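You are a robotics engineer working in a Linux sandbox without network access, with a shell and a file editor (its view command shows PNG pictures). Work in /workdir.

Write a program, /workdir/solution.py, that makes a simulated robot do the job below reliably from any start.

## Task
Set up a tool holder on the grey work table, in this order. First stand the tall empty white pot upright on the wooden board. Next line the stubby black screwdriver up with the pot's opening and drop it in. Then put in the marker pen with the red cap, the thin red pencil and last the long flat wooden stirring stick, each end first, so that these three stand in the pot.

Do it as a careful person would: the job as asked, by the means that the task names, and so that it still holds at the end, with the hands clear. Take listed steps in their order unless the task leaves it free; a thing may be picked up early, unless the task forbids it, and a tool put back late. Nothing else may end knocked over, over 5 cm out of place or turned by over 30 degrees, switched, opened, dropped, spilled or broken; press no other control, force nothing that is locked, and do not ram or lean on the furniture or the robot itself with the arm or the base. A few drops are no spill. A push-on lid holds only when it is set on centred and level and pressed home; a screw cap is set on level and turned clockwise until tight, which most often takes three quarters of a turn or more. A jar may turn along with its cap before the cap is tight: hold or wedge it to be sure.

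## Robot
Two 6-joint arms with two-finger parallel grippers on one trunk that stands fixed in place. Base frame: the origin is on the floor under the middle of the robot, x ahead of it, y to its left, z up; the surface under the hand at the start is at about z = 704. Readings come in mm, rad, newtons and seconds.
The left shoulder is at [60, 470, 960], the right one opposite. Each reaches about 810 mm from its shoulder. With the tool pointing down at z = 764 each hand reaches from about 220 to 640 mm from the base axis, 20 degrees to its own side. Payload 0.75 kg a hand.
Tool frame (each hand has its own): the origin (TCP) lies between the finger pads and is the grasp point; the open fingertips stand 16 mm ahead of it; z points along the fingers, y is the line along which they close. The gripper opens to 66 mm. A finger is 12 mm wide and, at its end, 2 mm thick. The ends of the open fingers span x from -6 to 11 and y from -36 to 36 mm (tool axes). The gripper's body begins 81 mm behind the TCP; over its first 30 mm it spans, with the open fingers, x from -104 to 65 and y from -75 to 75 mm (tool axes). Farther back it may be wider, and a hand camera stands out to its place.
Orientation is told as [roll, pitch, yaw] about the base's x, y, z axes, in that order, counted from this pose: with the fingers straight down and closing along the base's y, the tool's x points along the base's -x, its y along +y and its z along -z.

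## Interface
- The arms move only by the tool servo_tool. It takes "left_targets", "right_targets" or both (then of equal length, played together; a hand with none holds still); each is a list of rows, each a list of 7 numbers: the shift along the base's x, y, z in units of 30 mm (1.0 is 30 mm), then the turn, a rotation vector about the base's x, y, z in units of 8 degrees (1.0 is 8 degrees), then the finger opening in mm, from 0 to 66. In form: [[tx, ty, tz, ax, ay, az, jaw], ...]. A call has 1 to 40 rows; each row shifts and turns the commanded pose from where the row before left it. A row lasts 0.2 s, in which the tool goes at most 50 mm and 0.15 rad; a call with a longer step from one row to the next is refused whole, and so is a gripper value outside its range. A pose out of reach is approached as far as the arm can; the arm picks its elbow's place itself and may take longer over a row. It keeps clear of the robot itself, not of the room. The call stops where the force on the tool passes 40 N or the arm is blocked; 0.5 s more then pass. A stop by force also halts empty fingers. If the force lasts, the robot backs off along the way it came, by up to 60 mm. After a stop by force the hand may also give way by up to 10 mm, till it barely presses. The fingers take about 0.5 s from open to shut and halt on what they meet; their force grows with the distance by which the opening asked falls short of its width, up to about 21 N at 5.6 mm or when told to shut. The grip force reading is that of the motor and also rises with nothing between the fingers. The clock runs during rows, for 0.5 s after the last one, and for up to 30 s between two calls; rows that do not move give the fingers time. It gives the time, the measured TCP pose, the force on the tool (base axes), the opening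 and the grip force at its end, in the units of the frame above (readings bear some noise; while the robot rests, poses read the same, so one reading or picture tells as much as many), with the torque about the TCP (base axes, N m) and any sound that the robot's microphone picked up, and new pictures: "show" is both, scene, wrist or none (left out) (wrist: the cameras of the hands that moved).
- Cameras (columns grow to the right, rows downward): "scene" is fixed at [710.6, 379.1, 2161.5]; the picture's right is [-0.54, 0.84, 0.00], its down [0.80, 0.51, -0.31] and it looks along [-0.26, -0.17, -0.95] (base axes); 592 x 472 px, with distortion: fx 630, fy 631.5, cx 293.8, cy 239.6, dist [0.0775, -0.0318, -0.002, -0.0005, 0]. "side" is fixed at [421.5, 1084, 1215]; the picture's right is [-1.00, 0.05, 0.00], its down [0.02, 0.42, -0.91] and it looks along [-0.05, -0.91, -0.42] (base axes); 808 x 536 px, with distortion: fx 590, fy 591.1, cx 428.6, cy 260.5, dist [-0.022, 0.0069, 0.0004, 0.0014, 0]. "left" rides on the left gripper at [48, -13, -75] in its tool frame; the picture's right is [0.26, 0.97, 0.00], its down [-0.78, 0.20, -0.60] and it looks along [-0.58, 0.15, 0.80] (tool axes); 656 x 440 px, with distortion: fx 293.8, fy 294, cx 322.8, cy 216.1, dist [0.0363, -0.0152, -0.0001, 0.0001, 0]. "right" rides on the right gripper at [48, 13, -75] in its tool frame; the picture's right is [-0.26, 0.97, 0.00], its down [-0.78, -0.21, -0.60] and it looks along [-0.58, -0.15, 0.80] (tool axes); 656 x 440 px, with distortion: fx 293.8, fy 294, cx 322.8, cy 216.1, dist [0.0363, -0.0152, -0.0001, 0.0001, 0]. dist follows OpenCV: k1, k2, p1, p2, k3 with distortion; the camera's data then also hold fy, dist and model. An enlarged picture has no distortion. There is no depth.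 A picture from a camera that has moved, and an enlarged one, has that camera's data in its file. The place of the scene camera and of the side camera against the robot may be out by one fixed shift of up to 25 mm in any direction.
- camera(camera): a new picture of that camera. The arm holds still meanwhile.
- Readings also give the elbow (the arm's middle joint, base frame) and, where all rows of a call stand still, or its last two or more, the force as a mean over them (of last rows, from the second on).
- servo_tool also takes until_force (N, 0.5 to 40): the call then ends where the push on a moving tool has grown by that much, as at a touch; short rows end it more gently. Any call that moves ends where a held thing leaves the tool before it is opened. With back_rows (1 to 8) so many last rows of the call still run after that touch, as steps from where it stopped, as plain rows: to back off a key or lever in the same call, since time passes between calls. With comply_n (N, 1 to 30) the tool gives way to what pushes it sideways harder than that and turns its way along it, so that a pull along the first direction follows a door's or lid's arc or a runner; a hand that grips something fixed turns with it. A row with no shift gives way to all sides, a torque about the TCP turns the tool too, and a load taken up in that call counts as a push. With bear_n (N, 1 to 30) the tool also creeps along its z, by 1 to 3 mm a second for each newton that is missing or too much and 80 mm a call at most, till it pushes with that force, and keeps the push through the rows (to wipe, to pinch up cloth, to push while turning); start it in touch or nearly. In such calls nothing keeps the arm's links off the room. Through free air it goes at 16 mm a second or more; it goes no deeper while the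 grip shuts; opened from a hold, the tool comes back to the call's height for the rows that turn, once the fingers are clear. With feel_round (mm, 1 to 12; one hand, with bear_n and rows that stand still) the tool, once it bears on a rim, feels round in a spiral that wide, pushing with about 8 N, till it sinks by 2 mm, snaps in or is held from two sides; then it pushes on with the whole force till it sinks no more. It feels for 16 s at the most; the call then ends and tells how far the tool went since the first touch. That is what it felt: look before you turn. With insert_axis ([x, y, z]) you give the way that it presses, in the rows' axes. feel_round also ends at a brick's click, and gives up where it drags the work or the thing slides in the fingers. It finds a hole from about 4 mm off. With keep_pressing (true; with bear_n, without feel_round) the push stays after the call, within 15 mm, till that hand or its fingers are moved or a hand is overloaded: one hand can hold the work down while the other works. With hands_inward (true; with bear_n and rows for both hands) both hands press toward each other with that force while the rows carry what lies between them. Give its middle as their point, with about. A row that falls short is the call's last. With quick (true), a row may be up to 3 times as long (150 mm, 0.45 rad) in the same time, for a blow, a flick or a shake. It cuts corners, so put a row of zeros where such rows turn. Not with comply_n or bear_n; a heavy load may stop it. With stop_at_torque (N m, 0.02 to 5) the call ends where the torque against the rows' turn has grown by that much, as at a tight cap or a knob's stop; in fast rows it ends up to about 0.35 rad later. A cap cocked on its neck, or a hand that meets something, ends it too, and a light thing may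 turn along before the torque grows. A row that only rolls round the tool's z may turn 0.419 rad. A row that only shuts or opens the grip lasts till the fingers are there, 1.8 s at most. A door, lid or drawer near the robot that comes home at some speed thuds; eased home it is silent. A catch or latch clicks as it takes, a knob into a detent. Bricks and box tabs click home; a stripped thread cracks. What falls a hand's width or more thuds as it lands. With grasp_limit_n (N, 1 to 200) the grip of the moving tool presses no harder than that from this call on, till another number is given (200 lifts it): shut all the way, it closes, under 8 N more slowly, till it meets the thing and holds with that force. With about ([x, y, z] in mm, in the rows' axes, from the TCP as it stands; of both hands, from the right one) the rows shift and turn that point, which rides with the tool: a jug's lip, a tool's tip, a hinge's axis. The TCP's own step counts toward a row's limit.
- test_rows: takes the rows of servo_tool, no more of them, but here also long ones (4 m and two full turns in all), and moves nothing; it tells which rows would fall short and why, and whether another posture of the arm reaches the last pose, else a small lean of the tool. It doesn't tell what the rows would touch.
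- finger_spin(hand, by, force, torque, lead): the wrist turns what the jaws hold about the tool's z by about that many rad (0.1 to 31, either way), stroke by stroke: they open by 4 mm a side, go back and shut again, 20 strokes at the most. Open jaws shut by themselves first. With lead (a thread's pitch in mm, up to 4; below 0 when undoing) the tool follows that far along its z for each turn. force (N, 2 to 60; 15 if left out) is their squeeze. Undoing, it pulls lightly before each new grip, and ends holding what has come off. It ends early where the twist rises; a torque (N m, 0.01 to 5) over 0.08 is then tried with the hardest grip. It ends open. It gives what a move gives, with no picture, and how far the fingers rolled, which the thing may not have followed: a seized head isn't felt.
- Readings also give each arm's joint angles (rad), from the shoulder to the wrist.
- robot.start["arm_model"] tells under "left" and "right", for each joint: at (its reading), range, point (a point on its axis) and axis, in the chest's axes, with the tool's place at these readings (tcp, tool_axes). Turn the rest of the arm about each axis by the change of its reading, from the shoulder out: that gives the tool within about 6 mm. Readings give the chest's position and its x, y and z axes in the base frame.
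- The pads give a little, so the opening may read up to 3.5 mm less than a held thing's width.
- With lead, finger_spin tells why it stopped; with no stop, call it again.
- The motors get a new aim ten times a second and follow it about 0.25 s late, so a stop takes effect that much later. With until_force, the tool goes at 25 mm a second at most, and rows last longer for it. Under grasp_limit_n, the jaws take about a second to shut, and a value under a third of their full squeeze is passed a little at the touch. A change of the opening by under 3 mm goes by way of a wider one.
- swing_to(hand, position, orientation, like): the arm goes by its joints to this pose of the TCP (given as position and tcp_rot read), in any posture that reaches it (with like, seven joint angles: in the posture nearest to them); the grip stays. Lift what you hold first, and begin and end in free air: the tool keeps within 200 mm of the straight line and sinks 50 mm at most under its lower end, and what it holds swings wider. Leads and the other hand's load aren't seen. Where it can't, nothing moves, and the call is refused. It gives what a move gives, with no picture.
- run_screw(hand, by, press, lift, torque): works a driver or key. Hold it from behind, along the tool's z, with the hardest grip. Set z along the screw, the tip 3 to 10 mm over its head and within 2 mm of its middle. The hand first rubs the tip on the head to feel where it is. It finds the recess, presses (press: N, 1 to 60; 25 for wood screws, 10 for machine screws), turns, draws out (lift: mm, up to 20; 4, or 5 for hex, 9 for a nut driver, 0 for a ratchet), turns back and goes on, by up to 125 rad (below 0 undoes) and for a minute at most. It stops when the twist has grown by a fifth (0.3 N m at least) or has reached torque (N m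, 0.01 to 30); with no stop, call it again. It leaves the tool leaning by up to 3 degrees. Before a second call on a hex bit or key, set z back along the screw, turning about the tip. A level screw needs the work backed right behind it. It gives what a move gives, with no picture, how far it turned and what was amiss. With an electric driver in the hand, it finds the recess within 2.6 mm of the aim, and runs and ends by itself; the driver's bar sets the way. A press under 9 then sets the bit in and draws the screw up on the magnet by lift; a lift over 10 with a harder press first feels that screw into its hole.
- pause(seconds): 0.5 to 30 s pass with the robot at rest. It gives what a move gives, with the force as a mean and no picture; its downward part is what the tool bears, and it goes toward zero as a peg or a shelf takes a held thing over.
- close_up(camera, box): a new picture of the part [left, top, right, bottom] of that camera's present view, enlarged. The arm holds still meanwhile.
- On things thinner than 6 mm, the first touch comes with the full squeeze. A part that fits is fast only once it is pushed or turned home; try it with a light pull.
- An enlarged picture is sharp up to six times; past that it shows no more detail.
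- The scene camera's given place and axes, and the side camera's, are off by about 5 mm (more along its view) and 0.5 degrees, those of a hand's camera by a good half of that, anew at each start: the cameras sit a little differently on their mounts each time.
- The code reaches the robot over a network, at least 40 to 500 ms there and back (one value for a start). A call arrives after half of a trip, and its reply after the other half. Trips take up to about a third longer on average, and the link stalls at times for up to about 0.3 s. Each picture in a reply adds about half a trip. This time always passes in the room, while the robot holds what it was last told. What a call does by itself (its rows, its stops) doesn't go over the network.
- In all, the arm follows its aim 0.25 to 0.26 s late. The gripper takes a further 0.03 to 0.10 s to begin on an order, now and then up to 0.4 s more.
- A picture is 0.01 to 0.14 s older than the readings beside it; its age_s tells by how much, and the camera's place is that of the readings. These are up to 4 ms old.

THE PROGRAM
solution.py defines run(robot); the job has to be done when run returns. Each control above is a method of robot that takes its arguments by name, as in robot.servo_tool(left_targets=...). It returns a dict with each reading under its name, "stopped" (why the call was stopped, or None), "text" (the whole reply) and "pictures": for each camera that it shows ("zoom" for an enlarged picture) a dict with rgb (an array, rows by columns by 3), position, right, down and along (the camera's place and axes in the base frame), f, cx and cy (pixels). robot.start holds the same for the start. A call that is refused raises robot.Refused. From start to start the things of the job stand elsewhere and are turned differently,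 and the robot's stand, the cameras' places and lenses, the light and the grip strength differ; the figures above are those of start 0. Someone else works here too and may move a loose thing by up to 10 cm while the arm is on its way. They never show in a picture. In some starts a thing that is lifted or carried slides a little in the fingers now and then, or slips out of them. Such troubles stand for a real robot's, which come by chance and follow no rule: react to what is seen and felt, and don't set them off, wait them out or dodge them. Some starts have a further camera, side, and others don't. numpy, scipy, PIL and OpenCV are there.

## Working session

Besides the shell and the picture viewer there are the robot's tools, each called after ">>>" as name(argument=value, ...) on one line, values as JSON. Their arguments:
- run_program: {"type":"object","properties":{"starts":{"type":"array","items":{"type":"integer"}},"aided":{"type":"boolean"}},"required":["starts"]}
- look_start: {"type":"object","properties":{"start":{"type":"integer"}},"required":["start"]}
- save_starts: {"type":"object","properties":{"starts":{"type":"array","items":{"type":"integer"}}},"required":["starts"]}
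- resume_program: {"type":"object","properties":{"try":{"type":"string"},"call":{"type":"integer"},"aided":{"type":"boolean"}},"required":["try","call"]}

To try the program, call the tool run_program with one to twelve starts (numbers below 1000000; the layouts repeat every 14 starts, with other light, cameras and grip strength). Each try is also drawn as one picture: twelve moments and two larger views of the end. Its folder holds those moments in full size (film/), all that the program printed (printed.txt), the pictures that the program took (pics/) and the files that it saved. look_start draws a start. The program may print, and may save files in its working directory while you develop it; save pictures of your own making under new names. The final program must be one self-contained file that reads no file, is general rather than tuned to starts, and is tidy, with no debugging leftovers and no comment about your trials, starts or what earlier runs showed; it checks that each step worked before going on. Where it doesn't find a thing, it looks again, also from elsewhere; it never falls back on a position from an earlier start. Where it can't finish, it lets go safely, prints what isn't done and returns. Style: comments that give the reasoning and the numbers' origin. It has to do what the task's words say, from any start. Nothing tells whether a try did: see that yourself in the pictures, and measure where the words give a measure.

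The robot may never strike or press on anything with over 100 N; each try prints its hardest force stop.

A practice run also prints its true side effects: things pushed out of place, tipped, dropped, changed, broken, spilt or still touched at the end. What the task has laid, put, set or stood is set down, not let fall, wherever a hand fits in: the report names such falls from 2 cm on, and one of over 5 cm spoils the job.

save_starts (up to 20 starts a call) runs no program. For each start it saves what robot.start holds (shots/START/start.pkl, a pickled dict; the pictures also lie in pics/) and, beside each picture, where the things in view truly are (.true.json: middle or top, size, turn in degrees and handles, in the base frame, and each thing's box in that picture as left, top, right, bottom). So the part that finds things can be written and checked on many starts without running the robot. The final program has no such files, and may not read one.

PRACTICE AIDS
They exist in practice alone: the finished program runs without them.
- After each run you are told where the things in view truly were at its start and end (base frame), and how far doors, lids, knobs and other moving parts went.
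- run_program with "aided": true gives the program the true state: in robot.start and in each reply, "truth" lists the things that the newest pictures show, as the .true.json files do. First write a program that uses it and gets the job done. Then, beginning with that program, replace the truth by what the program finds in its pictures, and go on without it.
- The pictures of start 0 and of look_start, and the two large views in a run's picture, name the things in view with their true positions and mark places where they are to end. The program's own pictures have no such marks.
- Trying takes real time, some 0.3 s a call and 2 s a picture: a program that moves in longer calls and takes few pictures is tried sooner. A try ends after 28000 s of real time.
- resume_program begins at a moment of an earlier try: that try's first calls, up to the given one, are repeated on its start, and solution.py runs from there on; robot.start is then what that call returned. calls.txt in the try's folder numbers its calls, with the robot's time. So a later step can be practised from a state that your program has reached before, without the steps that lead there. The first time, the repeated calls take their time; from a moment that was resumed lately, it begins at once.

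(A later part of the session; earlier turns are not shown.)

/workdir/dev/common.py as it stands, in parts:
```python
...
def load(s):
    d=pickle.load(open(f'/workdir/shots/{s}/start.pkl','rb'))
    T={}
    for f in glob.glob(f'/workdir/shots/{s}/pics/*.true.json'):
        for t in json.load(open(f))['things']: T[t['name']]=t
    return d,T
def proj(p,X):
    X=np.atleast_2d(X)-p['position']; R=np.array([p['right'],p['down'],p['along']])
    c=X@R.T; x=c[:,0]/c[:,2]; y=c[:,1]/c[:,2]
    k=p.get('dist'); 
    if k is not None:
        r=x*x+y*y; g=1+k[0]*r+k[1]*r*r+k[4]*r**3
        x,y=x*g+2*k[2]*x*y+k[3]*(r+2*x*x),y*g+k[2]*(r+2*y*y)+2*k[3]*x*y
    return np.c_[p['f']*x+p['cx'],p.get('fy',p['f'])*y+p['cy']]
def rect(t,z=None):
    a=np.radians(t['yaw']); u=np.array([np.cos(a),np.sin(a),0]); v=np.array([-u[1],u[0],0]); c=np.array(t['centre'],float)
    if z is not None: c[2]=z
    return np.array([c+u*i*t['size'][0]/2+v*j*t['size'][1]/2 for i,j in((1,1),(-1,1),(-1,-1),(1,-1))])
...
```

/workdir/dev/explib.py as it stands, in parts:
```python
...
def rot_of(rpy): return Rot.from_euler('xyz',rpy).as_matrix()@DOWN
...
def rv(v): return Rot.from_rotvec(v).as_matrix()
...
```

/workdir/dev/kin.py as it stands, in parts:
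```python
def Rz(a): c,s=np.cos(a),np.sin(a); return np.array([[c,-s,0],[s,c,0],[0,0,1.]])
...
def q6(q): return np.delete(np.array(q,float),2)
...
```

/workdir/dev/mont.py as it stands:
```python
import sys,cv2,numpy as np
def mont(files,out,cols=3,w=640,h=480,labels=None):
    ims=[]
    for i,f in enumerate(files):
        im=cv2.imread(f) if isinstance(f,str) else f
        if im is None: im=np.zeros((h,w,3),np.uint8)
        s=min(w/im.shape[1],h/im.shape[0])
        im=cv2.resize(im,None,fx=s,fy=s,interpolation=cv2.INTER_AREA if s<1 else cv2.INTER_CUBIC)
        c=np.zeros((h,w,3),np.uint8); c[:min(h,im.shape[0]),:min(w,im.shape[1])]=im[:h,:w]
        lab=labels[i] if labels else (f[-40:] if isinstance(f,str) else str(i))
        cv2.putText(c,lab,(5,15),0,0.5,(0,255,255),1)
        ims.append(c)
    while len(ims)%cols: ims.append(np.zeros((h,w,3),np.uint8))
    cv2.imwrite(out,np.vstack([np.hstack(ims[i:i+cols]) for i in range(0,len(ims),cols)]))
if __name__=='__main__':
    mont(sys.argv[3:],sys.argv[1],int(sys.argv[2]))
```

>>> run_program(starts=[3,9,11,13], aided=true)

```text
start 3: the program ran to its end; ended at 152 s after 38 calls; force stops 0; side effects: none; picture: runs/003_start3/film.png
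truly, at the start (base frame, mm): mixing pot middle [403.0, 213.0, 769.0], turned -82.0 degrees; sample board middle [415.0, -41.0, 710.0], turned 17.0 degrees; stubby screwdriver middle [451.0, -349.0, 720.0], turned -22.0 degrees; marker pen middle [585.0, -186.0, 713.0], turned 77.0 degrees; pencil middle [427.0, -245.0, 708.0], turned 144.0 degrees; stirring stick middle [438.0, 470.0, 708.0], turned -101.0 degrees
truly, at the end (base frame, mm): mixing pot middle [403.0, 213.0, 769.0], turned -82.0 degrees; sample board middle [415.0, -41.0, 710.0], turned 17.0 degrees; stubby screwdriver middle [451.0, -349.0, 720.0], turned -22.0 degrees; marker pen middle [585.0, -186.0, 713.0], turned 77.0 degrees; pencil middle [427.0, -245.0, 708.0], turned 144.0 degrees; stirring stick middle [438.0, 470.0, 708.0], turned -101.0 degrees; lifter lever middle [409.0, -650.0, 766.0], turned to 48.0 degrees (shut 48.0, open 0.0); suction lifter middle [430.0, -650.0, 760.0], turned -90.0 degrees
truly, parts that move: lifter lever turns from 48 (shut) to 0 (open) degrees: 48 at the start, 48 to 48 on the way, 48 at the end
 2.01  1.34] err [ -3.33  -2.23 -18.18] None
right t 76.7 q [ 1.07  0.51  1.37 -0.45  1.05 -1.92] dq [-0.19  2.28 -2.45  0.94  3.21 -0.89] err [ 0.16 -2.08 -9.95] None
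right t 80.7 q [ 0.79  0.51  1.34  0.03  1.25 -0.63] dq [-0.45  1.96 -0.95  1.33  1.62 -1.16] err [ -2.44  -1.63 -11.75] None
right t 83.2 q [ 0.79  0.01  1.34  0.03  1.25 -0.63] dq [-0.68  2.36 -1.75  1.62  2.36 -1.04] err [  3.01   2.86 -10.68] None
right t 87.1 q [-0.3 -0.5  1.9  0.   1.6  0. ] dq [-0.92  1.15 -1.83  1.38  1.15 -0.92] err [ 4.02 -0.07  5.59] None
left t 93.5 q [ 1.15  0.81  0.9  -0.46  1.25 -1.91] dq [-0.36  1.85 -4.02  0.92  4.28 -1.98] err [1.44 3.19 1.09] None
left t 98.6 q [ 1.04  0.73  0.95 -0.03  1.41  0.55] dq [-0.07  1.83  0.17  0.44 -0.19 -0.68] err [ -1.23   1.75 -18.83] None
left t 103.6 q [ 1.02  1.05  0.36 -0.2   1.54 -2.35] dq [ 0.21  3.81 -7.62  1.07  6.99 14.67] err [-9.45  4.58 -2.96] None
left t 108.6 q [ 0.98  0.75  0.92 -0.    1.44  0.09] dq [ 0.51 -0.99  5.36  0.3  -3.62 15.27] err [-10.11   4.22 -18.88] None
left t 113.1 q [ 1.15  0.82  0.72 -0.42  1.41 -1.97] dq [-0.07 -0.08 -0.17  1.97  2.59 15.09] err [-8.05  5.78 -1.99] None
left t 118.1 q [ 1.05  0.46  1.46 -0.09  1.01  0.39] dq [ 0.8  -0.36  3.74 -0.44 -2.89 16.07] err [ -9.47   5.3  -15.44] None
left t 122.8 q [ 1.23  0.96  0.54 -0.55  1.56 -1.72] dq [-0.21 -0.77  0.68  2.11  1.82 15.04] err [-6.4   6.14 -0.42] None
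left t 124.4 q [ 1.23  1.08  0.44 -0.57  1.59 -1.65] dq [-0.11 -2.21  3.77  2.28  0.46 15.63] err [-9.06  6.68 -0.93] None
left t 125.9 q [ 1.34  0.83  0.83 -0.72  1.45 -1.57] dq [ 0.06  2.68 -1.97  2.54  2.77 13.73] err [ -7.82   3.35 -20.87] None
left t 129.9 q [ 0.92  1.01  0.32 -0.03  1.86 -0.52] dq [ 0.21 -6.72 14.54  1.37 -7.34 15.66] err [-10.22   3.57  -7.11] None
left t 135.8 q [0.72 0.5  1.41 0.62 0.9  1.96] dq [ 1.23  0.93  0.27 -3.75  1.   18.73] err [ -9.25   2.99 -16.72] None
left t 137.6 q [0.93 0.43 1.52 0.12 0.63 2.93] dq [-1.57  2.32 -2.05  2.89  6.54  7.29] err [ -0.49  12.26 -18.06] None
left t 139.1 q [0.91 0.26 1.86 0.3  0.31 2.75] dq [-1.61  1.31 -1.61  2.66  7.26  7.25] err [ -3.62  10.54 -14.87] None
left t 143.8 q [ 1.06  0.91  0.62 -0.02  1.59  0.91] dq [ 0.77 -4.07  8.09 -3.97 -3.24 12.04] err [-0.96 14.29 -1.26] None
left t 146.6 q [ 1.06  0.41  0.62 -0.02  1.59  0.91] dq [ 1.34  1.6   0.53 -4.6   1.06 12.04] err [  4.32  -0.28 -18.83] None
left t 151.6 q [-0.3 -0.5  1.9  0.   1.6  0. ] dq [-0.23 -0.57  0.23 -2.29 -1.66 10.43] err [1.02 9.37 1.99] None

start 9: the program ran to its end; ended at 159 s after 38 calls; force stops 0; side effects: none; picture: runs/003_start9/film.png
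truly, at the start (base frame, mm): mixing pot middle [460.0, 213.0, 769.0], turned -131.0 degrees; sample board middle [442.0, -13.0, 710.0], turned 4.0 degrees; stubby screwdriver middle [335.0, -377.0, 720.0], turned -41.0 degrees; marker pen middle [554.0, -194.0, 713.0], turned -61.0 degrees; pencil middle [365.0, -202.0, 708.0], turned -49.0 degrees; stirring stick middle [411.0, 364.0, 708.0], turned -8.0 degrees
truly, at the end (base frame, mm): mixing pot middle [460.0, 213.0, 769.0], turned -131.0 degrees; sample board middle [442.0, -13.0, 710.0], turned 4.0 degrees; stubby screwdriver middle [335.0, -377.0, 720.0], turned -41.0 degrees; marker pen middle [554.0, -194.0, 713.0], turned -61.0 degrees; pencil middle [365.0, -202.0, 708.0], turned -49.0 degrees; stirring stick middle [411.0, 364.0, 708.0], turned -8.0 degrees
 -0.43] None
right t 78.3 q [ 1.02  0.32  1.7  -0.17  0.86  0.57] dq [-0.19  1.07  0.    0.61  0.26 -0.6 ] err [-0.73 -1.87 -9.64] None
right t 84.6 q [ 0.94  0.43  1.59 -0.22  0.61 -2.75] dq [ 0.29  0.23 -0.95 -0.29  2.93  0.42] err [-2.9  -2.79 -0.36] None
right t 87.5 q [ 0.94 -0.07  1.59 -0.22  0.61 -2.75] dq [-0.06  2.81 -2.27  0.29  3.5  -0.49] err [  5.62   4.2  -16.43] None
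right t 94.8 q [-0.3 -0.5  1.9  0.   1.6  0. ] dq [-0.29  1.26 -1.78  0.69  0.74 -0.92] err [ 5.62 -0.27  4.39] None
left t 101.6 q [ 0.96  0.94  0.57 -0.19  1.43 -2.4 ] dq [-0.06  3.07 -6.09 -0.03  5.54 -0.71] err [-1.55  3.08 -0.16] None
left t 106.7 q [ 0.9   0.72  0.98 -0.    1.41  0.02] dq [-0.14  1.8   0.33  0.85  0.06 -0.55] err [ -3.91   1.72 -19.08] None
left t 111.5 q [ 1.08  0.74  0.87 -0.41  1.32 -2.01] dq [-0.29  1.67 -3.4   0.9   3.91 -1.07] err [-0.65  2.88 -0.59] None
left t 116.8 q [ 0.97  0.43  1.51 -0.07  0.98  0.3 ] dq [-0.16  1.29  0.16  1.18  0.36 -1.14] err [ -3.57   2.   -12.44] None
left t 121.9 q [ 1.16  0.84  0.77 -0.55  1.43 -1.71] dq [-0.38  1.35 -3.    1.16  2.94 -1.57] err [-0.5   2.44 -0.62] None
left t 123.8 q [ 1.17  0.93  0.72 -0.57  1.44 -1.63] dq [-0.25  1.27 -2.62  1.19  2.86 -1.76] err [-1.46  2.98 -0.93] None
left t 125.6 q [ 1.28  0.73  1.01 -0.73  1.35 -1.56] dq [-0.02  3.47 -3.19  1.33  3.24 -1.75] err [ -1.92   1.95 -19.27] None
left t 129.8 q [ 0.86  0.93  0.47 -0.03  1.78 -0.58] dq [-0.24  1.17 -2.05  1.05  1.79 -0.28] err [-1.62 -0.03 -0.81] None
left t 136.2 q [0.64 0.51 1.39 0.64 0.95 1.88] dq [ 0.46  1.6  -0.3  -2.03  0.47  1.63] err [ -2.45   1.89 -17.32] None
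left t 138.6 q [0.84 0.41 1.55 0.2  0.63 2.8 ] dq [ 0.26  1.82 -0.93 -2.58  1.98  2.38] err [ -0.79   3.16 -15.96] None
left t 140.5 q [0.81 0.25 1.87 0.49 0.34 2.5 ] dq [ 0.6   1.34 -1.09 -6.58  2.22  6.92] err [ -3.02   1.24 -12.37] None
left t 145.6 q [ 0.99  0.84  0.75 -0.02  1.53  0.85] dq [-0.14 -0.77  1.33  0.26 -0.66  0.33] err [-0.16  1.59  0.74] None
left t 151.7 q [ 0.96  1.02  0.42 -0.21  1.53 -2.27] dq [ 0.14  5.01 -9.92  0.09  7.24 -1.17] err [-4.42  2.61 -1.35] None
left t 153.1 q [0.76 0.84 0.75 0.36 1.37 2.03] dq [  11.71   15.37  -28.86  -32.31   16.36 -247.4 ] err [ -4.43 -18.03 -15.33] None
left t 156.2 q [0.76 0.34 0.75 0.36 1.37 2.03] dq [  15.04   11.42  -15.28  -39.41    9.54 -245.  ] err [  3.88 -25.7  -31.43] None
left t 158.8 q [-0.3 -0.5  1.9  0.   1.6  0. ] dq [  47.61   12.26   -8.54  -22.98  -38.79 -175.38] err [ 159.52 -220.63   58.19] None

start 11: the program ran to its end; ended at 143 s after 37 calls; force stops 0; side effects: none; picture: runs/003_start11/film.png
truly, at the start (base frame, mm): mixing pot middle [386.0, 234.0, 769.0], turned -111.0 degrees; sample board middle [384.0, -40.0, 710.0], turned -22.0 degrees; stubby screwdriver middle [485.0, -446.0, 720.0], turned 116.0 degrees; marker pen middle [315.0, -263.0, 713.0], turned 98.0 degrees; pencil middle [522.0, -279.0, 708.0], turned 76.0 degrees; stirring stick middle [453.0, 461.0, 708.0], turned 38.0 degrees
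truly, at the end (base frame, mm): mixing pot middle [386.0, 234.0, 769.0], turned -111.0 degrees; sample board middle [384.0, -40.0, 710.0], turned -22.0 degrees; stubby screwdriver middle [485.0, -446.0, 720.0], turned 116.0 degrees; marker pen middle [315.0, -263.0, 713.0], turned 98.0 degrees; pencil middle [522.0, -279.0, 708.0], turned 76.0 degrees; stirring stick middle [453.0, 461.0, 708.0], turned 38.0 degrees; lifter lever middle [359.0, -600.0, 766.0], turned to 48.0 degrees (shut 48.0, open 0.0); suction lifter middle [380.0, -600.0, 760.0], turned -90.0 degrees
truly, parts that move: lifter lever turns from 48 (shut) to 0 (open) degrees: 48 at the start, 48 to 48 on the way, 48 at the end
 3.15 -1.27] err [ -0.64  -2.48 -14.05] None
right t 64.3 q [ 0.84  0.44  1.45  0.03  1.2  -0.58] dq [-0.38  1.88 -0.63  1.14  1.11 -1.1 ] err [ -2.04  -1.33 -12.15] None
right t 66.8 q [ 0.77  0.66  1.    0.02  1.49 -1.54] dq [-0.31  1.01 -1.97  0.93  2.69 -0.15] err [-2.23 -1.24  1.14] None
right t 69.2 q [ 0.77  0.16  1.    0.02  1.49 -1.54] dq [-0.48  4.04 -4.03  0.87  3.72 -0.26] err [  6.85   5.37 -14.11] None
right t 74.1 q [-0.3 -0.5  1.9  0.   1.6  0. ] dq [-1.03  0.86 -1.49  1.32  0.63 -1.38] err [ 3.72 -0.67  4.69] None
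left t 79.6 q [1.01 1.   0.47 0.   1.77 0.01] dq [-0.41 -1.25  2.2   0.86 -1.   -0.25] err [-0.19  2.13  0.89] None
left t 84.1 q [ 1.21  0.75  1.01 -0.47  1.23 -1.83] dq [-0.16  3.56 -2.94  1.    3.3  -1.2 ] err [ -0.86   3.79 -21.91] None
left t 89.3 q [ 1.09  0.66  1.07 -0.04  1.35  0.6 ] dq [-0.05  1.83  0.45  0.33 -0.29 -0.58] err [ -1.83   2.05 -19.73] None
left t 94.6 q [ 1.07  0.88  0.68 -0.21  1.39 -2.28] dq [ 0.01  2.35 -4.63  0.26  4.52 -0.55] err [-2.05  1.78 -0.86] None
left t 99.3 q [ 1.02  0.67  1.07 -0.    1.37  0.14] dq [-0.2   1.87  0.17  0.68  0.2  -0.54] err [ -2.41   2.62 -18.28] None
left t 104.0 q [0.98 0.96 0.55 0.13 1.45 2.53] dq [ 0.56  1.   -2.26 -1.43  2.23  0.54] err [-1.84  1.21  0.09] None
left t 112.2 q [ 1.2   0.75  0.86 -0.43  1.37 -1.9 ] dq [-0.18  4.29 -4.25  0.82  3.8  -1.12] err [ -0.15   0.58 -22.39] None
left t 117.2 q [ 1.11  0.41  1.54 -0.11  0.98  0.46] dq [-0.14  1.36  0.08  0.68  0.39 -1.09] err [ -2.07   2.9  -13.14] None
left t 121.9 q [ 1.28  0.88  0.7  -0.56  1.52 -1.63] dq [-0.25  2.01 -4.31  0.97  3.78 -1.63] err [-1.    1.74 -0.02] None
left t 123.4 q [ 1.28  0.97  0.64 -0.57  1.53 -1.55] dq [-0.26  1.68 -3.7   0.81  3.31 -1.65] err [-0.76  2.18  0.37] None
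left t 124.9 q [ 1.39  0.79  0.9  -0.72  1.46 -1.51] dq [-0.24  3.66 -3.18  1.14  2.9  -1.89] err [ -1.12   2.05 -21.17] None
left t 128.6 q [ 0.98  0.94  0.51 -0.03  1.77 -0.42] dq [-0.15  0.47 -1.29  0.91  1.46 -0.33] err [-2.08  0.63  1.25] None
left t 130.1 q [ 0.97  0.81  0.7  -0.02  1.67 -0.47] dq [-0.21  3.15 -1.8   0.8   1.75  0.07] err [ -1.92   1.37 -20.51] None
left t 136.0 q [0.76 0.42 1.53 0.63 0.84 1.96] dq [ 0.64  1.99 -1.02 -2.72  0.9   2.76] err [ -1.85   0.29 -16.92] None
left t 138.5 q [ 0.76 -0.08  1.53  0.63  0.84  1.96] dq [ 0.76  2.1  -1.42 -3.24  0.55  3.28] err [  6.32  -5.71 -13.44] None
left t 142.8 q [-0.3 -0.5  1.9  0.   1.6  0. ] dq [-0.8   0.97 -1.38  1.32  0.63 -0.57] err [3.62 0.07 3.49] None

start 13: the program ran to its end; ended at 162 s after 38 calls; force stops 0; side effects: none; picture: runs/003_start13/film.png
truly, at the start (base frame, mm): mixing pot middle [375.0, 244.0, 769.0], turned -174.0 degrees; sample board middle [400.0, 47.0, 710.0], turned 173.0 degrees; stubby screwdriver middle [352.0, -345.0, 720.0], turned -112.0 degrees; marker pen middle [355.0, -146.0, 713.0], turned -47.0 degrees; pencil middle [343.0, -235.0, 708.0], turned -8.0 degrees; stirring stick middle [458.0, 413.0, 708.0], turned 29.0 degrees
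truly, at the end (base frame, mm): mixing pot middle [375.0, 244.0, 769.0], turned -174.0 degrees; sample board middle [400.0, 47.0, 710.0], turned 173.0 degrees; stubby screwdriver middle [352.0, -345.0, 720.0], turned -112.0 degrees; marker pen middle [355.0, -146.0, 713.0], turned -47.0 degrees; pencil middle [343.0, -235.0, 708.0], turned -8.0 degrees; stirring stick middle [458.0, 413.0, 708.0], turned 29.0 degrees; lifter lever middle [359.0, -600.0, 766.0], turned to 48.0 degrees (shut 48.0, open 0.0); suction lifter middle [380.0, -600.0, 760.0], turned -90.0 degrees
truly, parts that move: lifter lever turns from 48 (shut) to 0 (open) degrees: 48 at the start, 48 to 48 on the way, 48 at the end
76 -3.46  1.19  2.86  0.09] err [ 0.21 -1.89  0.46] None
right t 75.5 q [0.97 0.85 0.77 0.06 1.24 2.92] dq [ 0.21  2.42 -3.   -1.48  3.13  0.69] err [  0.93  -3.63 -11.48] None
right t 80.6 q [ 1.03  0.61  1.17 -0.03  1.27  0.25] dq [-0.45  1.8  -0.08  0.9  -0.17 -0.53] err [  1.16  -1.24 -16.29] None
right t 83.1 q [ 1.03  0.11  1.17 -0.03  1.27  0.25] dq [-0.56  1.86 -0.37  1.07  0.23 -0.76] err [  4.42   5.26 -14.37] None
right t 87.7 q [-0.3 -0.5  1.9  0.   1.6  0. ] dq [-0.8   0.97 -1.66  1.09  0.74 -0.97] err [ 4.22 -1.27  4.99] None
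left t 92.1 q [ 0.9   0.45  1.45 -0.    1.21  0.02] dq [-0.51 -0.77  0.93  1.    0.43 -0.86] err [-2.51  4.72  2.12] None
left t 96.8 q [0.86 0.64 1.15 0.16 1.19 2.37] dq [ 0.54 -0.54  0.46 -1.35  0.6   0.84] err [-3.34  2.61  0.99] None
left t 105.0 q [ 1.1   0.45  1.38 -0.45  1.13 -1.89] dq [-0.04  2.88 -2.11  0.82  2.93 -0.7 ] err [ -1.55   1.68 -16.19] None
left t 111.7 q [ 1.2   0.86  0.75 -0.24  1.6   1.86] dq [ 0.4  -1.08  2.23 -0.78 -0.97  0.22] err [-1.73  2.9  -0.18] None
left t 117.2 q [ 1.14  0.95  0.57 -0.49  1.8  -1.27] dq [-0.05  1.89 -3.81  0.75  3.15 -1.2 ] err [-3.33  0.13  0.09] None
left t 121.3 q [ 0.97  0.21  1.85 -0.08  0.86  0.31] dq [-0.09  0.88  0.3   1.04  0.61 -1.18] err [-4.47  2.9  -8.94] None
left t 126.0 q [0.91 0.83 0.7  0.05 1.51 2.63] dq [ 0.59  0.14 -0.26 -1.23  1.17  0.45] err [-3.31  1.52 -0.35] None
left t 134.1 q [ 1.19  0.54  1.32 -0.58  1.24 -1.55] dq [-0.1   2.75 -1.77  1.14  2.77 -1.03] err [ -1.8    2.94 -16.62] None
left t 136.6 q [ 0.89  0.73  0.98 -0.13  1.46 -1.27] dq [-0.09  0.47 -1.12  0.84  2.28 -0.72] err [-3.75  1.62  1.31] None
left t 139.1 q [ 1.2   0.62  1.3  -0.61  1.23 -1.44] dq [-0.12  2.68 -1.54  1.4   2.39 -1.21] err [ -2.66   4.58 -17.73] None
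left t 145.2 q [0.86 0.77 0.74 0.19 1.73 1.12] dq [ 0.23 -1.45  2.36 -0.31 -1.51 -0.11] err [-2.77  1.11  1.11] None
left t 150.3 q [ 1.03  0.79  0.92 -0.33  1.51 -1.34] dq [-0.37  0.54 -2.04  1.19  2.68 -0.44] err [-1.5   1.94  3.81] None
left t 152.4 q [ 0.95  0.89  0.62 -0.2   1.8  -0.86] dq [-0.16  1.15 -2.48  0.79  2.68 -0.86] err [-2.76  1.    1.56] None
left t 154.3 q [ 1.    0.79  0.85 -0.29  1.58 -1.3 ] dq [-0.37  3.46 -2.45  0.93  2.88 -0.75] err [ -1.94   3.94 -20.47] None
left t 156.8 q [ 1.    0.29  0.85 -0.29  1.58 -1.3 ] dq [-0.37  4.09 -4.4   0.93  3.69 -1.21] err [  3.81  -6.03 -14.48] None
left t 161.7 q [-0.3 -0.5  1.9  0.   1.6  0. ] dq [-0.92  0.74 -1.15  0.97  0.8  -0.97] err [1.92 0.87 3.39] None
```

```bash
cd /workdir; python3 - <<'E'
import pickle
for s in (3,9):
    L=pickle.load(open(f'/workdir/runs/003_start{s}/log.pkl','rb'))
    for i,(n,k,r) in enumerate(L):
        if n=='servo_tool':
            ex=[l for l in r['text'].split('\n') if not l.startswith(('t:','left_','right_','chest')) and 'joints allow' not in l]
            if ex: print(s,i,r['t'],len(list(k.values())[0]),ex)
E
python3 dev/mont.py /tmp/a.png 4 $(ls runs/003_start3/pics/*.png | sed -n 5,20p)
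```

```text
3 25 103.6 23 ['left hand out of reach, approached as far as the arm can: row 20 (row 20: the arm is stretched; short by 5.0 mm and 0.14 rad)']
3 34 137.6 7 ['left hand out of reach, approached as far as the arm can: row 5 (row 5: joint 6 at its end (1 is at the shoulder); short by 10.0 mm and 0.105 rad)']
9 36 153.1 36 ['left hand out of reach, approached as far as the arm can: row 1 (row 1: the arm is stretched; short by 2.0 mm and 0.14 rad)']
9 38 158.8 19 ['left hand out of reach, approached as far as the arm can: row 9 (row 9: joint 6 at its end (1 is at the shoulder); short by 21.0 mm and 0.052 rad)']
```

View /tmp/a.png

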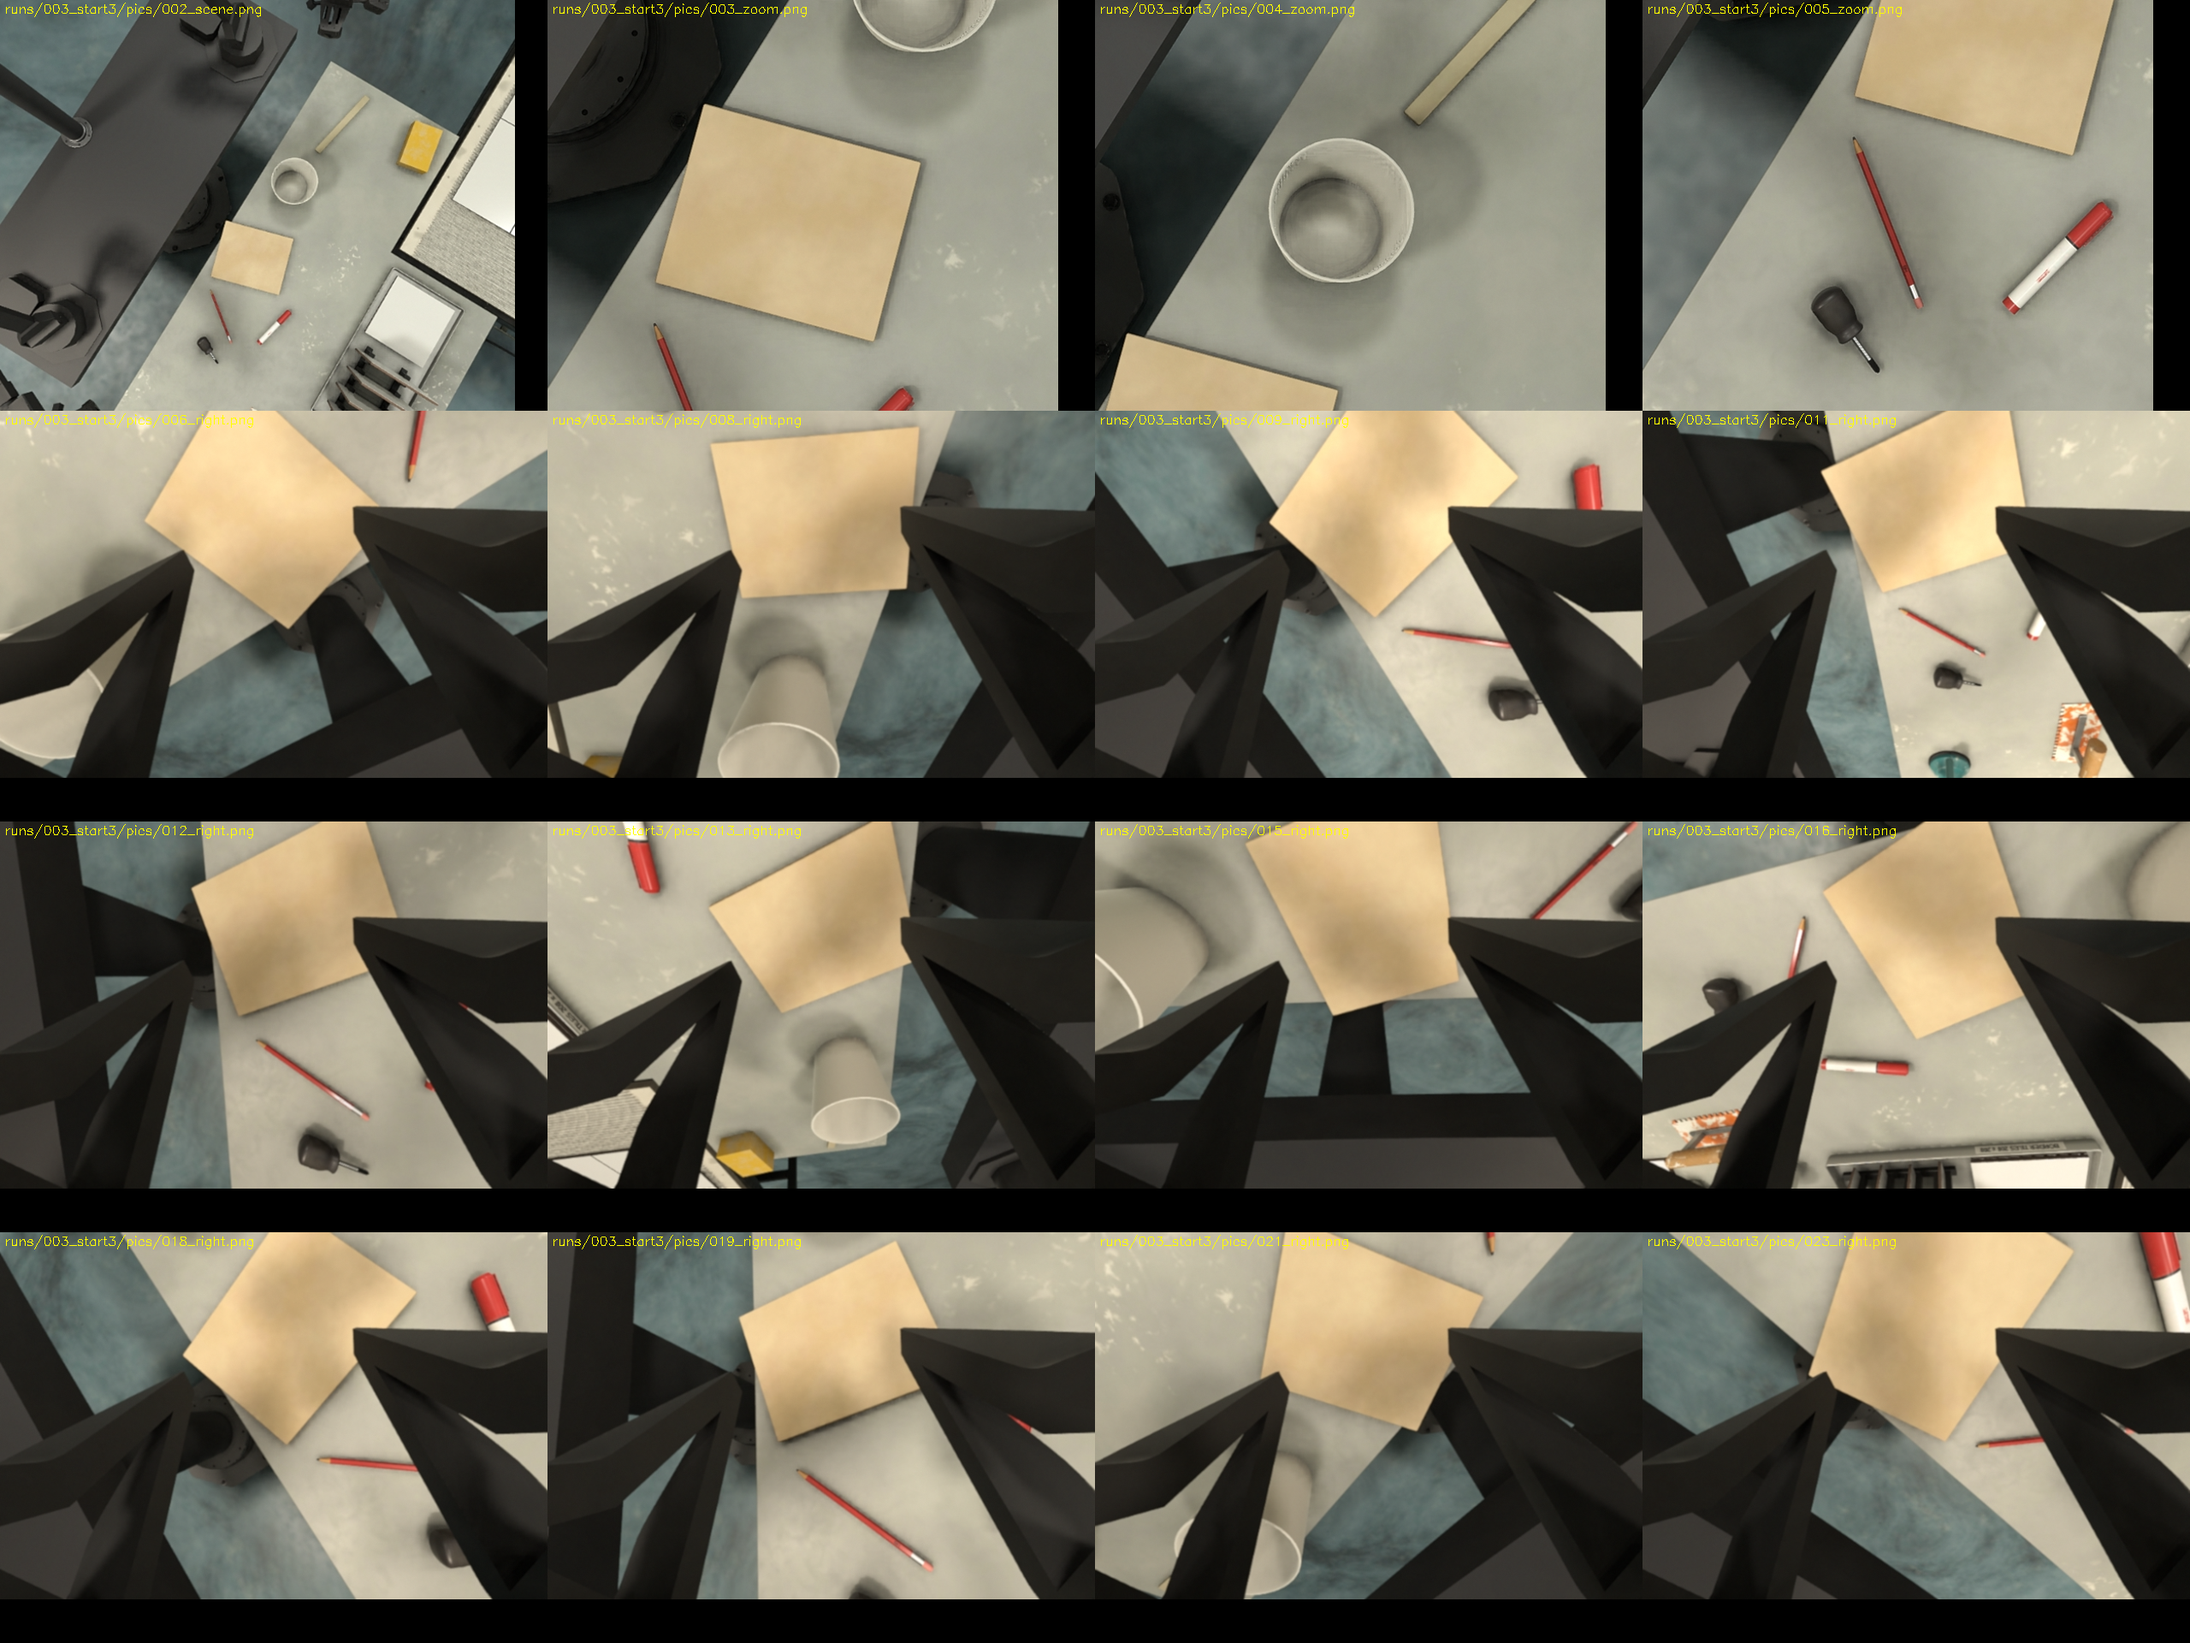

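```bash
cd /workdir; cat > dev/pnp.py <<'E'
from common import *
exec(open('/workdir/dev/explib.py').read()); exec(open('/workdir/dev/kin.py').read())
from scipy.ndimage import map_coordinates, gaussian_filter
from scipy.optimize import least_squares
def moved(p,x):
    q=dict(p); Q=rv(x[3:]/300); q['position']=p['position']+x[:3]
    for k in('right','down','along'): q[k]=Q@p[k]
    return q
def fit_board(p,b,dark=60):
    im=p['rgb'].astype(float); ch=gaussian_filter((im[...,0]-im[...,2])/(im.sum(2)+30),.8); lum=cv2.erode(im.mean(2).astype(np.float32),np.ones((7,7)))
    C=rect(b,716); x=np.zeros(6)
    for rng in (22,12,6,3,3):
        q=moved(p,x); P=[];N=[];O=[]
        for i in range(4):
            a,c=C[i].copy(),C[(i+1)%4].copy(); n=np.cross(c-a,[0,0,1])
            if n@(q['position']-a)>0: a[2]=c[2]=704.5
            pts=a+(c-a)*np.linspace(.06,.94,40)[:,None]; uv=proj(q,pts); d=proj(q,pts+(c-a)*.002)-uv; d/=np.linalg.norm(d,axis=1)[:,None]
            nn=np.c_[-d[:,1],d[:,0]]; nn*=np.sign(((proj(q,pts+n*.002)-uv)*nn).sum(1))[:,None]
            s=np.arange(-rng,rng+.01,.25); S=uv[:,None]+nn[:,None]*s[None,:,None]
            f=lambda im,S:map_coordinates(im,[S[...,1],S[...,0]],order=1,cval=0)
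            g=f(ch,S-nn[:,None]*1.5)-f(ch,S+nn[:,None]*1.5); k=g.argmax(1); o=S[np.arange(40),k]
            ok=(g.max(1)>.02)&(f(lum,o-nn*5)>dark)&(f(lum,o+nn*4)>dark*.9)&(o[:,1]>5)&(o[:,1]<434)&(o[:,0]>5)&(o[:,0]<650)
            P+=list(pts[ok]);N+=list(nn[ok]);O+=list(o[ok])
        P,N,O=map(np.array,(P,N,O))
        if len(P)<20: return None
        r=least_squares(lambda x:np.r_[((proj(moved(p,x),P)-O)*N).sum(1),x/30],x,loss='cauchy',f_scale=rng/6); x=r.x
    cov=np.linalg.inv(r.jac.T@r.jac)*.5**2
    return x,np.median(abs(r.fun[:-6])),len(P),np.sqrt(np.diag(cov))
if __name__=='__main__':
  out=[]
  for s in (3,9,11,13):
    L=pickle.load(open(f'/workdir/runs/003_start{s}/log.pkl','rb')); T={t['name']:t for t in L[0][2]['truth']}
    for n,k,r in L[1:]:
        for h in ('left','right'):
            if h in r['pictures']:
                p=r['pictures'][h]; f=fit_board(p,T['sample board'])
                if f is None: continue
                x,res,n,sd=f; tcp=np.array(r[h+'_position']); e=x[:3]+rv(x[3:]/300)@(tcp-p['position'])-(tcp-p['position'])
                q=q6(r[h+'_joint angles']); B=Rz(SG[h]*q[0]); R=rot_of(r[h+'_tcp_rot'])
                if sd[:3].max()<4:
                    if s in(3,11): print(s,h[0],q,'tcp(arm)',np.round(B.T@e,0),'tool',np.round(R.T@e,0),'rot(arm)',np.round(np.degrees(B.T@x[3:]/300),1),'%.2f'%res,n,'%.1f'%sd[:3].max())
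                    out.append((s,h,q,e,x[3:]/300,R,sd))
  pickle.dump(out,open('/tmp/pnp.pkl','wb'))
E
cd dev; python3 pnp.py
```

```text
3 r [ 1.04  0.68  1.03 -0.38  1.4  -1.7 ] tcp(arm) [-4. -2. -1.] tool [0. 4. 2.] rot(arm) [ 2.2  0.8 -1.3] 0.02 98 1.9
3 r [ 0.95  1.01  0.37 -0.24  1.9  -1.18] tcp(arm) [-1. -1.  0.] tool [1. 0. 0.] rot(arm) [ 2.   0.9 -0.7] 0.24 119 1.6
3 r [0.78 0.4  1.51 0.25 0.89 2.52] tcp(arm) [-3. -5. -2.] tool [-5.  3. -0.] rot(arm) [ 2.1  2.4 -0.3] 0.20 92 1.8
3 r [0.88 0.85 0.58 0.11 1.62 2.28] tcp(arm) [-5. -9.  0.] tool [-10.   1.  -2.] rot(arm) [ 1.7  2.3 -0.1] 0.22 109 2.8
3 r [0.59 0.44 1.46 0.58 1.09 1.77] tcp(arm) [-3. -2.  0.] tool [-2. -2. -2.] rot(arm) [1.1 1.8 0. ] 0.05 102 1.9
3 r [ 0.76  0.58  1.09  0.02  1.49 -0.97] tcp(arm) [ 2. -1.  1.] tool [-0. -2. -1.] rot(arm) [ 2.   1.  -0.6] 0.01 132 1.6
3 r [ 0.86  0.95  0.5  -0.07  1.63 -2.53] tcp(arm) [-7.  3.  1.] tool [-7.  2. -2.] rot(arm) [ 1.3  1.3 -0.6] 0.09 89 2.3
3 r [0.89 0.78 0.83 0.1  1.65 0.84] tcp(arm) [-1. -9.  2.] tool [-6. -7. -3.] rot(arm) [ 1.4  1.3 -0.4] 0.01 115 1.6
3 r [0.7  0.17 1.97 0.64 0.51 2.15] tcp(arm) [-2. -1. -3.] tool [-4.  0.  1.] rot(arm) [ 2.1  1.6 -0.1] 0.01 107 1.3
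3 r [0.45 0.4  1.72 0.92 0.98 1.36] tcp(arm) [-0. -3.  0.] tool [-2.  1. -2.] rot(arm) [1.8 1.4 0.2] 0.04 110 1.5
3 r [ 0.94  0.84  0.69 -0.24  1.66 -1.55] tcp(arm) [-1. -1. -0.] tool [1. 1. 1.] rot(arm) [ 2.4  1.2 -0.8] 0.24 104 1.9
3 r [0.87 0.58 1.29 0.03 1.02 2.96] tcp(arm) [-7. -5. -1.] tool [-8.  4. -1.] rot(arm) [ 2.3  1.8 -0.7] 0.03 75 1.5
3 r [ 1.06  0.55  1.33 -0.44  1.11 -1.94] tcp(arm) [-5. -3. -2.] tool [-1.  6.  2.] rot(arm) [ 2.   0.9 -1.5] 0.01 94 2.2
3 r [ 0.78  0.55  1.32  0.05  1.28 -0.65] tcp(arm) [ 3. -2.  2.] tool [-2. -3. -2.] rot(arm) [ 1.7  1.1 -0.8] 0.02 109 1.0
3 l [ 1.04  0.77  0.95 -0.03  1.4   0.53] tcp(arm) [ 4. -6.  3.] tool [-0. -7. -3.] rot(arm) [-1.2 -0.7  1.3] 0.04 118 0.9
3 l [0.98 0.73 1.01 0.   1.37 0.36] tcp(arm) [ 3. -6.  4.] tool [-1. -7. -4.] rot(arm) [-1.2 -0.5  1.3] 0.01 119 1.5
3 l [ 1.06  0.46  1.52 -0.1   0.95  0.67] tcp(arm) [ 3. -5.  5.] tool [-1. -6. -4.] rot(arm) [-1.5 -0.9  1.4] 0.06 131 0.8
3 l [ 1.22  0.95  0.55 -0.52  1.59 -1.46] tcp(arm) [-0. -3.  2.] tool [-2. -0. -3.] rot(arm) [-1.3 -0.6  1.1] 0.02 104 2.8
3 l [ 1.23  1.04  0.5  -0.53  1.6  -1.38] tcp(arm) [-1. -3.  2.] tool [-1. -1. -3.] rot(arm) [-1.4 -0.8  1.1] 0.03 101 2.4
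3 l [ 1.34  0.88  0.8  -0.67  1.5  -1.33] tcp(arm) [-1. -1.  2.] tool [ 1. -1. -2.] rot(arm) [-1.6 -0.9  1.1] 0.23 105 2.4
3 l [ 0.93  0.89  0.57 -0.    1.73 -0.24] tcp(arm) [ 0. -6.  3.] tool [-1. -6. -3.] rot(arm) [-1.1 -0.6  1.1] 0.06 126 1.8
3 l [0.74 0.51 1.41 0.56 0.92 2.28] tcp(arm) [6. 1. 4.] tool [ 6. -4. -2.] rot(arm) [-1.5 -0.   1.2] 0.24 100 2.4
3 l [0.9  0.47 1.49 0.17 0.74 3.06] tcp(arm) [ 4. -3.  6.] tool [ 6.  4. -3.] rot(arm) [-0.4 -0.   1.4] 0.21 93 2.6
3 l [0.89 0.28 1.83 0.35 0.43 2.88] tcp(arm) [ 4. -1.  6.] tool [ 6.  1. -2.] rot(arm) [-0.9 -0.2  1.7] 0.19 105 2.0
3 l [ 1.07  0.84  0.76 -0.09  1.54  1.12] tcp(arm) [ 5. -3.  3.] tool [ 0. -6. -4.] rot(arm) [-1.5 -0.6  1.2] 0.24 98 2.6
11 r [ 1.1   0.63  1.13 -0.38  1.37 -1.64] tcp(arm) [ 4.  1. 10.] tool [  3.  -3. -10.] rot(arm) [-1.4 -1.6 -0.4] 0.22 119 2.1
11 r [ 0.99  0.83  0.72 -0.22  1.75 -1.09] tcp(arm) [4. 2. 8.] tool [-2. -3. -9.] rot(arm) [-2.  -0.9 -1. ] 0.03 130 2.2
11 r [0.84 0.33 1.62 0.23 0.84 2.57] tcp(arm) [2. 2. 7.] tool [ 5. -1. -5.] rot(arm) [-1.2 -0.7 -0.5] 0.22 127 2.1
11 r [0.94 0.71 0.83 0.1  1.5  2.33] tcp(arm) [4. 1. 7.] tool [ 5.  2. -6.] rot(arm) [-1.6 -0.9 -1.3] 0.20 138 1.7
11 r [0.63 0.35 1.59 0.59 1.03 1.77] tcp(arm) [3. 2. 5.] tool [ 5.  1. -2.] rot(arm) [-1.9  0.3 -0.6] 0.24 131 1.8
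11 r [ 0.81  0.5   1.23  0.02  1.44 -0.93] tcp(arm) [2. 0. 7.] tool [-2. -1. -7.] rot(arm) [-1.8 -0.6 -0.8] 0.24 132 1.8
11 r [ 0.9   0.81  0.78 -0.07  1.5  -2.48] tcp(arm) [2. 1. 8.] tool [ 2. -1. -8.] rot(arm) [-1.8 -1.4 -1. ] 0.03 114 1.6
11 r [0.94 0.68 1.   0.1  1.57 0.88] tcp(arm) [4. 3. 6.] tool [ 1.  5. -6.] rot(arm) [-2.  -0.9 -0.9] 0.22 119 1.6
11 r [0.76 0.09 2.06 0.61 0.47 2.22] tcp(arm) [3. 4. 8.] tool [ 8. -3. -4.] rot(arm) [-1.3  0.2 -0.2] 0.24 129 1.8
11 r [0.48 0.33 1.84 0.95 0.94 1.34] tcp(arm) [-0.  0.  2.] tool [ 1. -0. -1.] rot(arm) [-1.5  0.7 -0.1] 0.12 116 1.2
11 r [ 0.98  0.73  0.88 -0.23  1.58 -1.48] tcp(arm) [5. 0. 9.] tool [ 1. -4. -9.] rot(arm) [-1.6 -1.  -0.8] 0.01 125 1.9
11 r [ 1.12  0.52  1.41 -0.45  1.11 -1.87] tcp(arm) [ 6.  4. 10.] tool [  3.  -7. -10.] rot(arm) [-1.5 -1.1 -0.1] 0.24 109 1.8
11 r [ 0.83  0.47  1.44  0.05  1.22 -0.6 ] tcp(arm) [1. 1. 7.] tool [-1.  1. -7.] rot(arm) [-1.6 -0.8 -0.4] 0.24 115 1.3
11 r [ 0.77  0.67  0.96  0.04  1.53 -1.54] tcp(arm) [3. 0. 6.] tool [-1. -3. -6.] rot(arm) [-1.9 -0.6 -1. ] 0.01 130 1.7
11 l [1.   0.98 0.5  0.02 1.75 0.01] tcp(arm) [ 6. -8. -2.] tool [-6. -8.  1.] rot(arm) [ 2.7 -1.5  0.7] 0.24 106 1.2
11 l [ 1.2   0.81  0.96 -0.46  1.29 -1.85] tcp(arm) [ 8. -6.  3.] tool [-1. 10. -5.] rot(arm) [ 2.9 -1.6 -0.9] 0.01 111 1.3
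11 l [ 1.09  0.69  1.08 -0.03  1.35  0.59] tcp(arm) [ 9. -7. -0.] tool [ -3. -11.   0.] rot(arm) [ 2.4 -1.7 -0.3] 0.24 116 1.0
11 l [ 1.07  0.92  0.6  -0.21  1.47 -2.29] tcp(arm) [ 4. -3.  2.] tool [ 1.  5. -2.] rot(arm) [ 2.9 -2.1  0.2] 0.03 113 1.9
11 l [1.02 0.7  1.07 0.01 1.37 0.13] tcp(arm) [ 7. -8. -1.] tool [-6. -9.  1.] rot(arm) [ 2.6 -1.4 -0.2] 0.24 117 1.0
11 l [0.99 0.97 0.52 0.1  1.49 2.54] tcp(arm) [ 6. -2. -1.] tool [ 6. -1.  2.] rot(arm) [ 2.5 -2.3  0.7] 0.02 114 1.4
11 l [ 1.19  0.82  0.79 -0.42  1.44 -1.92] tcp(arm) [ 7. -6.  3.] tool [-1.  8. -5.] rot(arm) [ 3.2 -1.7 -0.4] 0.01 123 1.7
11 l [ 1.11  0.44  1.54 -0.1   0.99  0.44] tcp(arm) [  9. -11.   1.] tool [ -4. -13.  -0.] rot(arm) [ 2.2 -1.7 -1. ] 0.25 136 1.0
11 l [ 1.27  0.91  0.63 -0.54  1.58 -1.66] tcp(arm) [ 7. -6.  3.] tool [-3.  7. -6.] rot(arm) [ 3.2 -1.7 -0.4] 0.02 132 1.2
11 l [ 1.27  1.    0.58 -0.56  1.59 -1.58] tcp(arm) [ 7. -6.  3.] tool [-3.  7. -6.] rot(arm) [ 3.1 -1.5 -0.5] 0.02 125 0.9
11 l [ 1.39  0.85  0.85 -0.7   1.51 -1.54] tcp(arm) [ 9. -6.  4.] tool [-2.  9. -7.] rot(arm) [ 3.  -1.7 -1.1] 0.01 138 0.9
11 l [ 0.98  0.95  0.48 -0.02  1.8  -0.43] tcp(arm) [ 6. -9. -1.] tool [-9. -6.  1.] rot(arm) [ 3.1 -1.2  0.7] 0.03 125 1.2
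11 l [ 0.96  0.87  0.67 -0.01  1.71 -0.47] tcp(arm) [ 6. -8. -1.] tool [-9. -5.  1.] rot(arm) [ 3.  -1.1  0.4] 0.01 131 1.3
11 l [0.78 0.46 1.51 0.58 0.85 2.01] tcp(arm) [ 4. -7. -2.] tool [5. 1. 6.] rot(arm) [ 3.2 -1.5  0.2] 0.02 131 1.2
```

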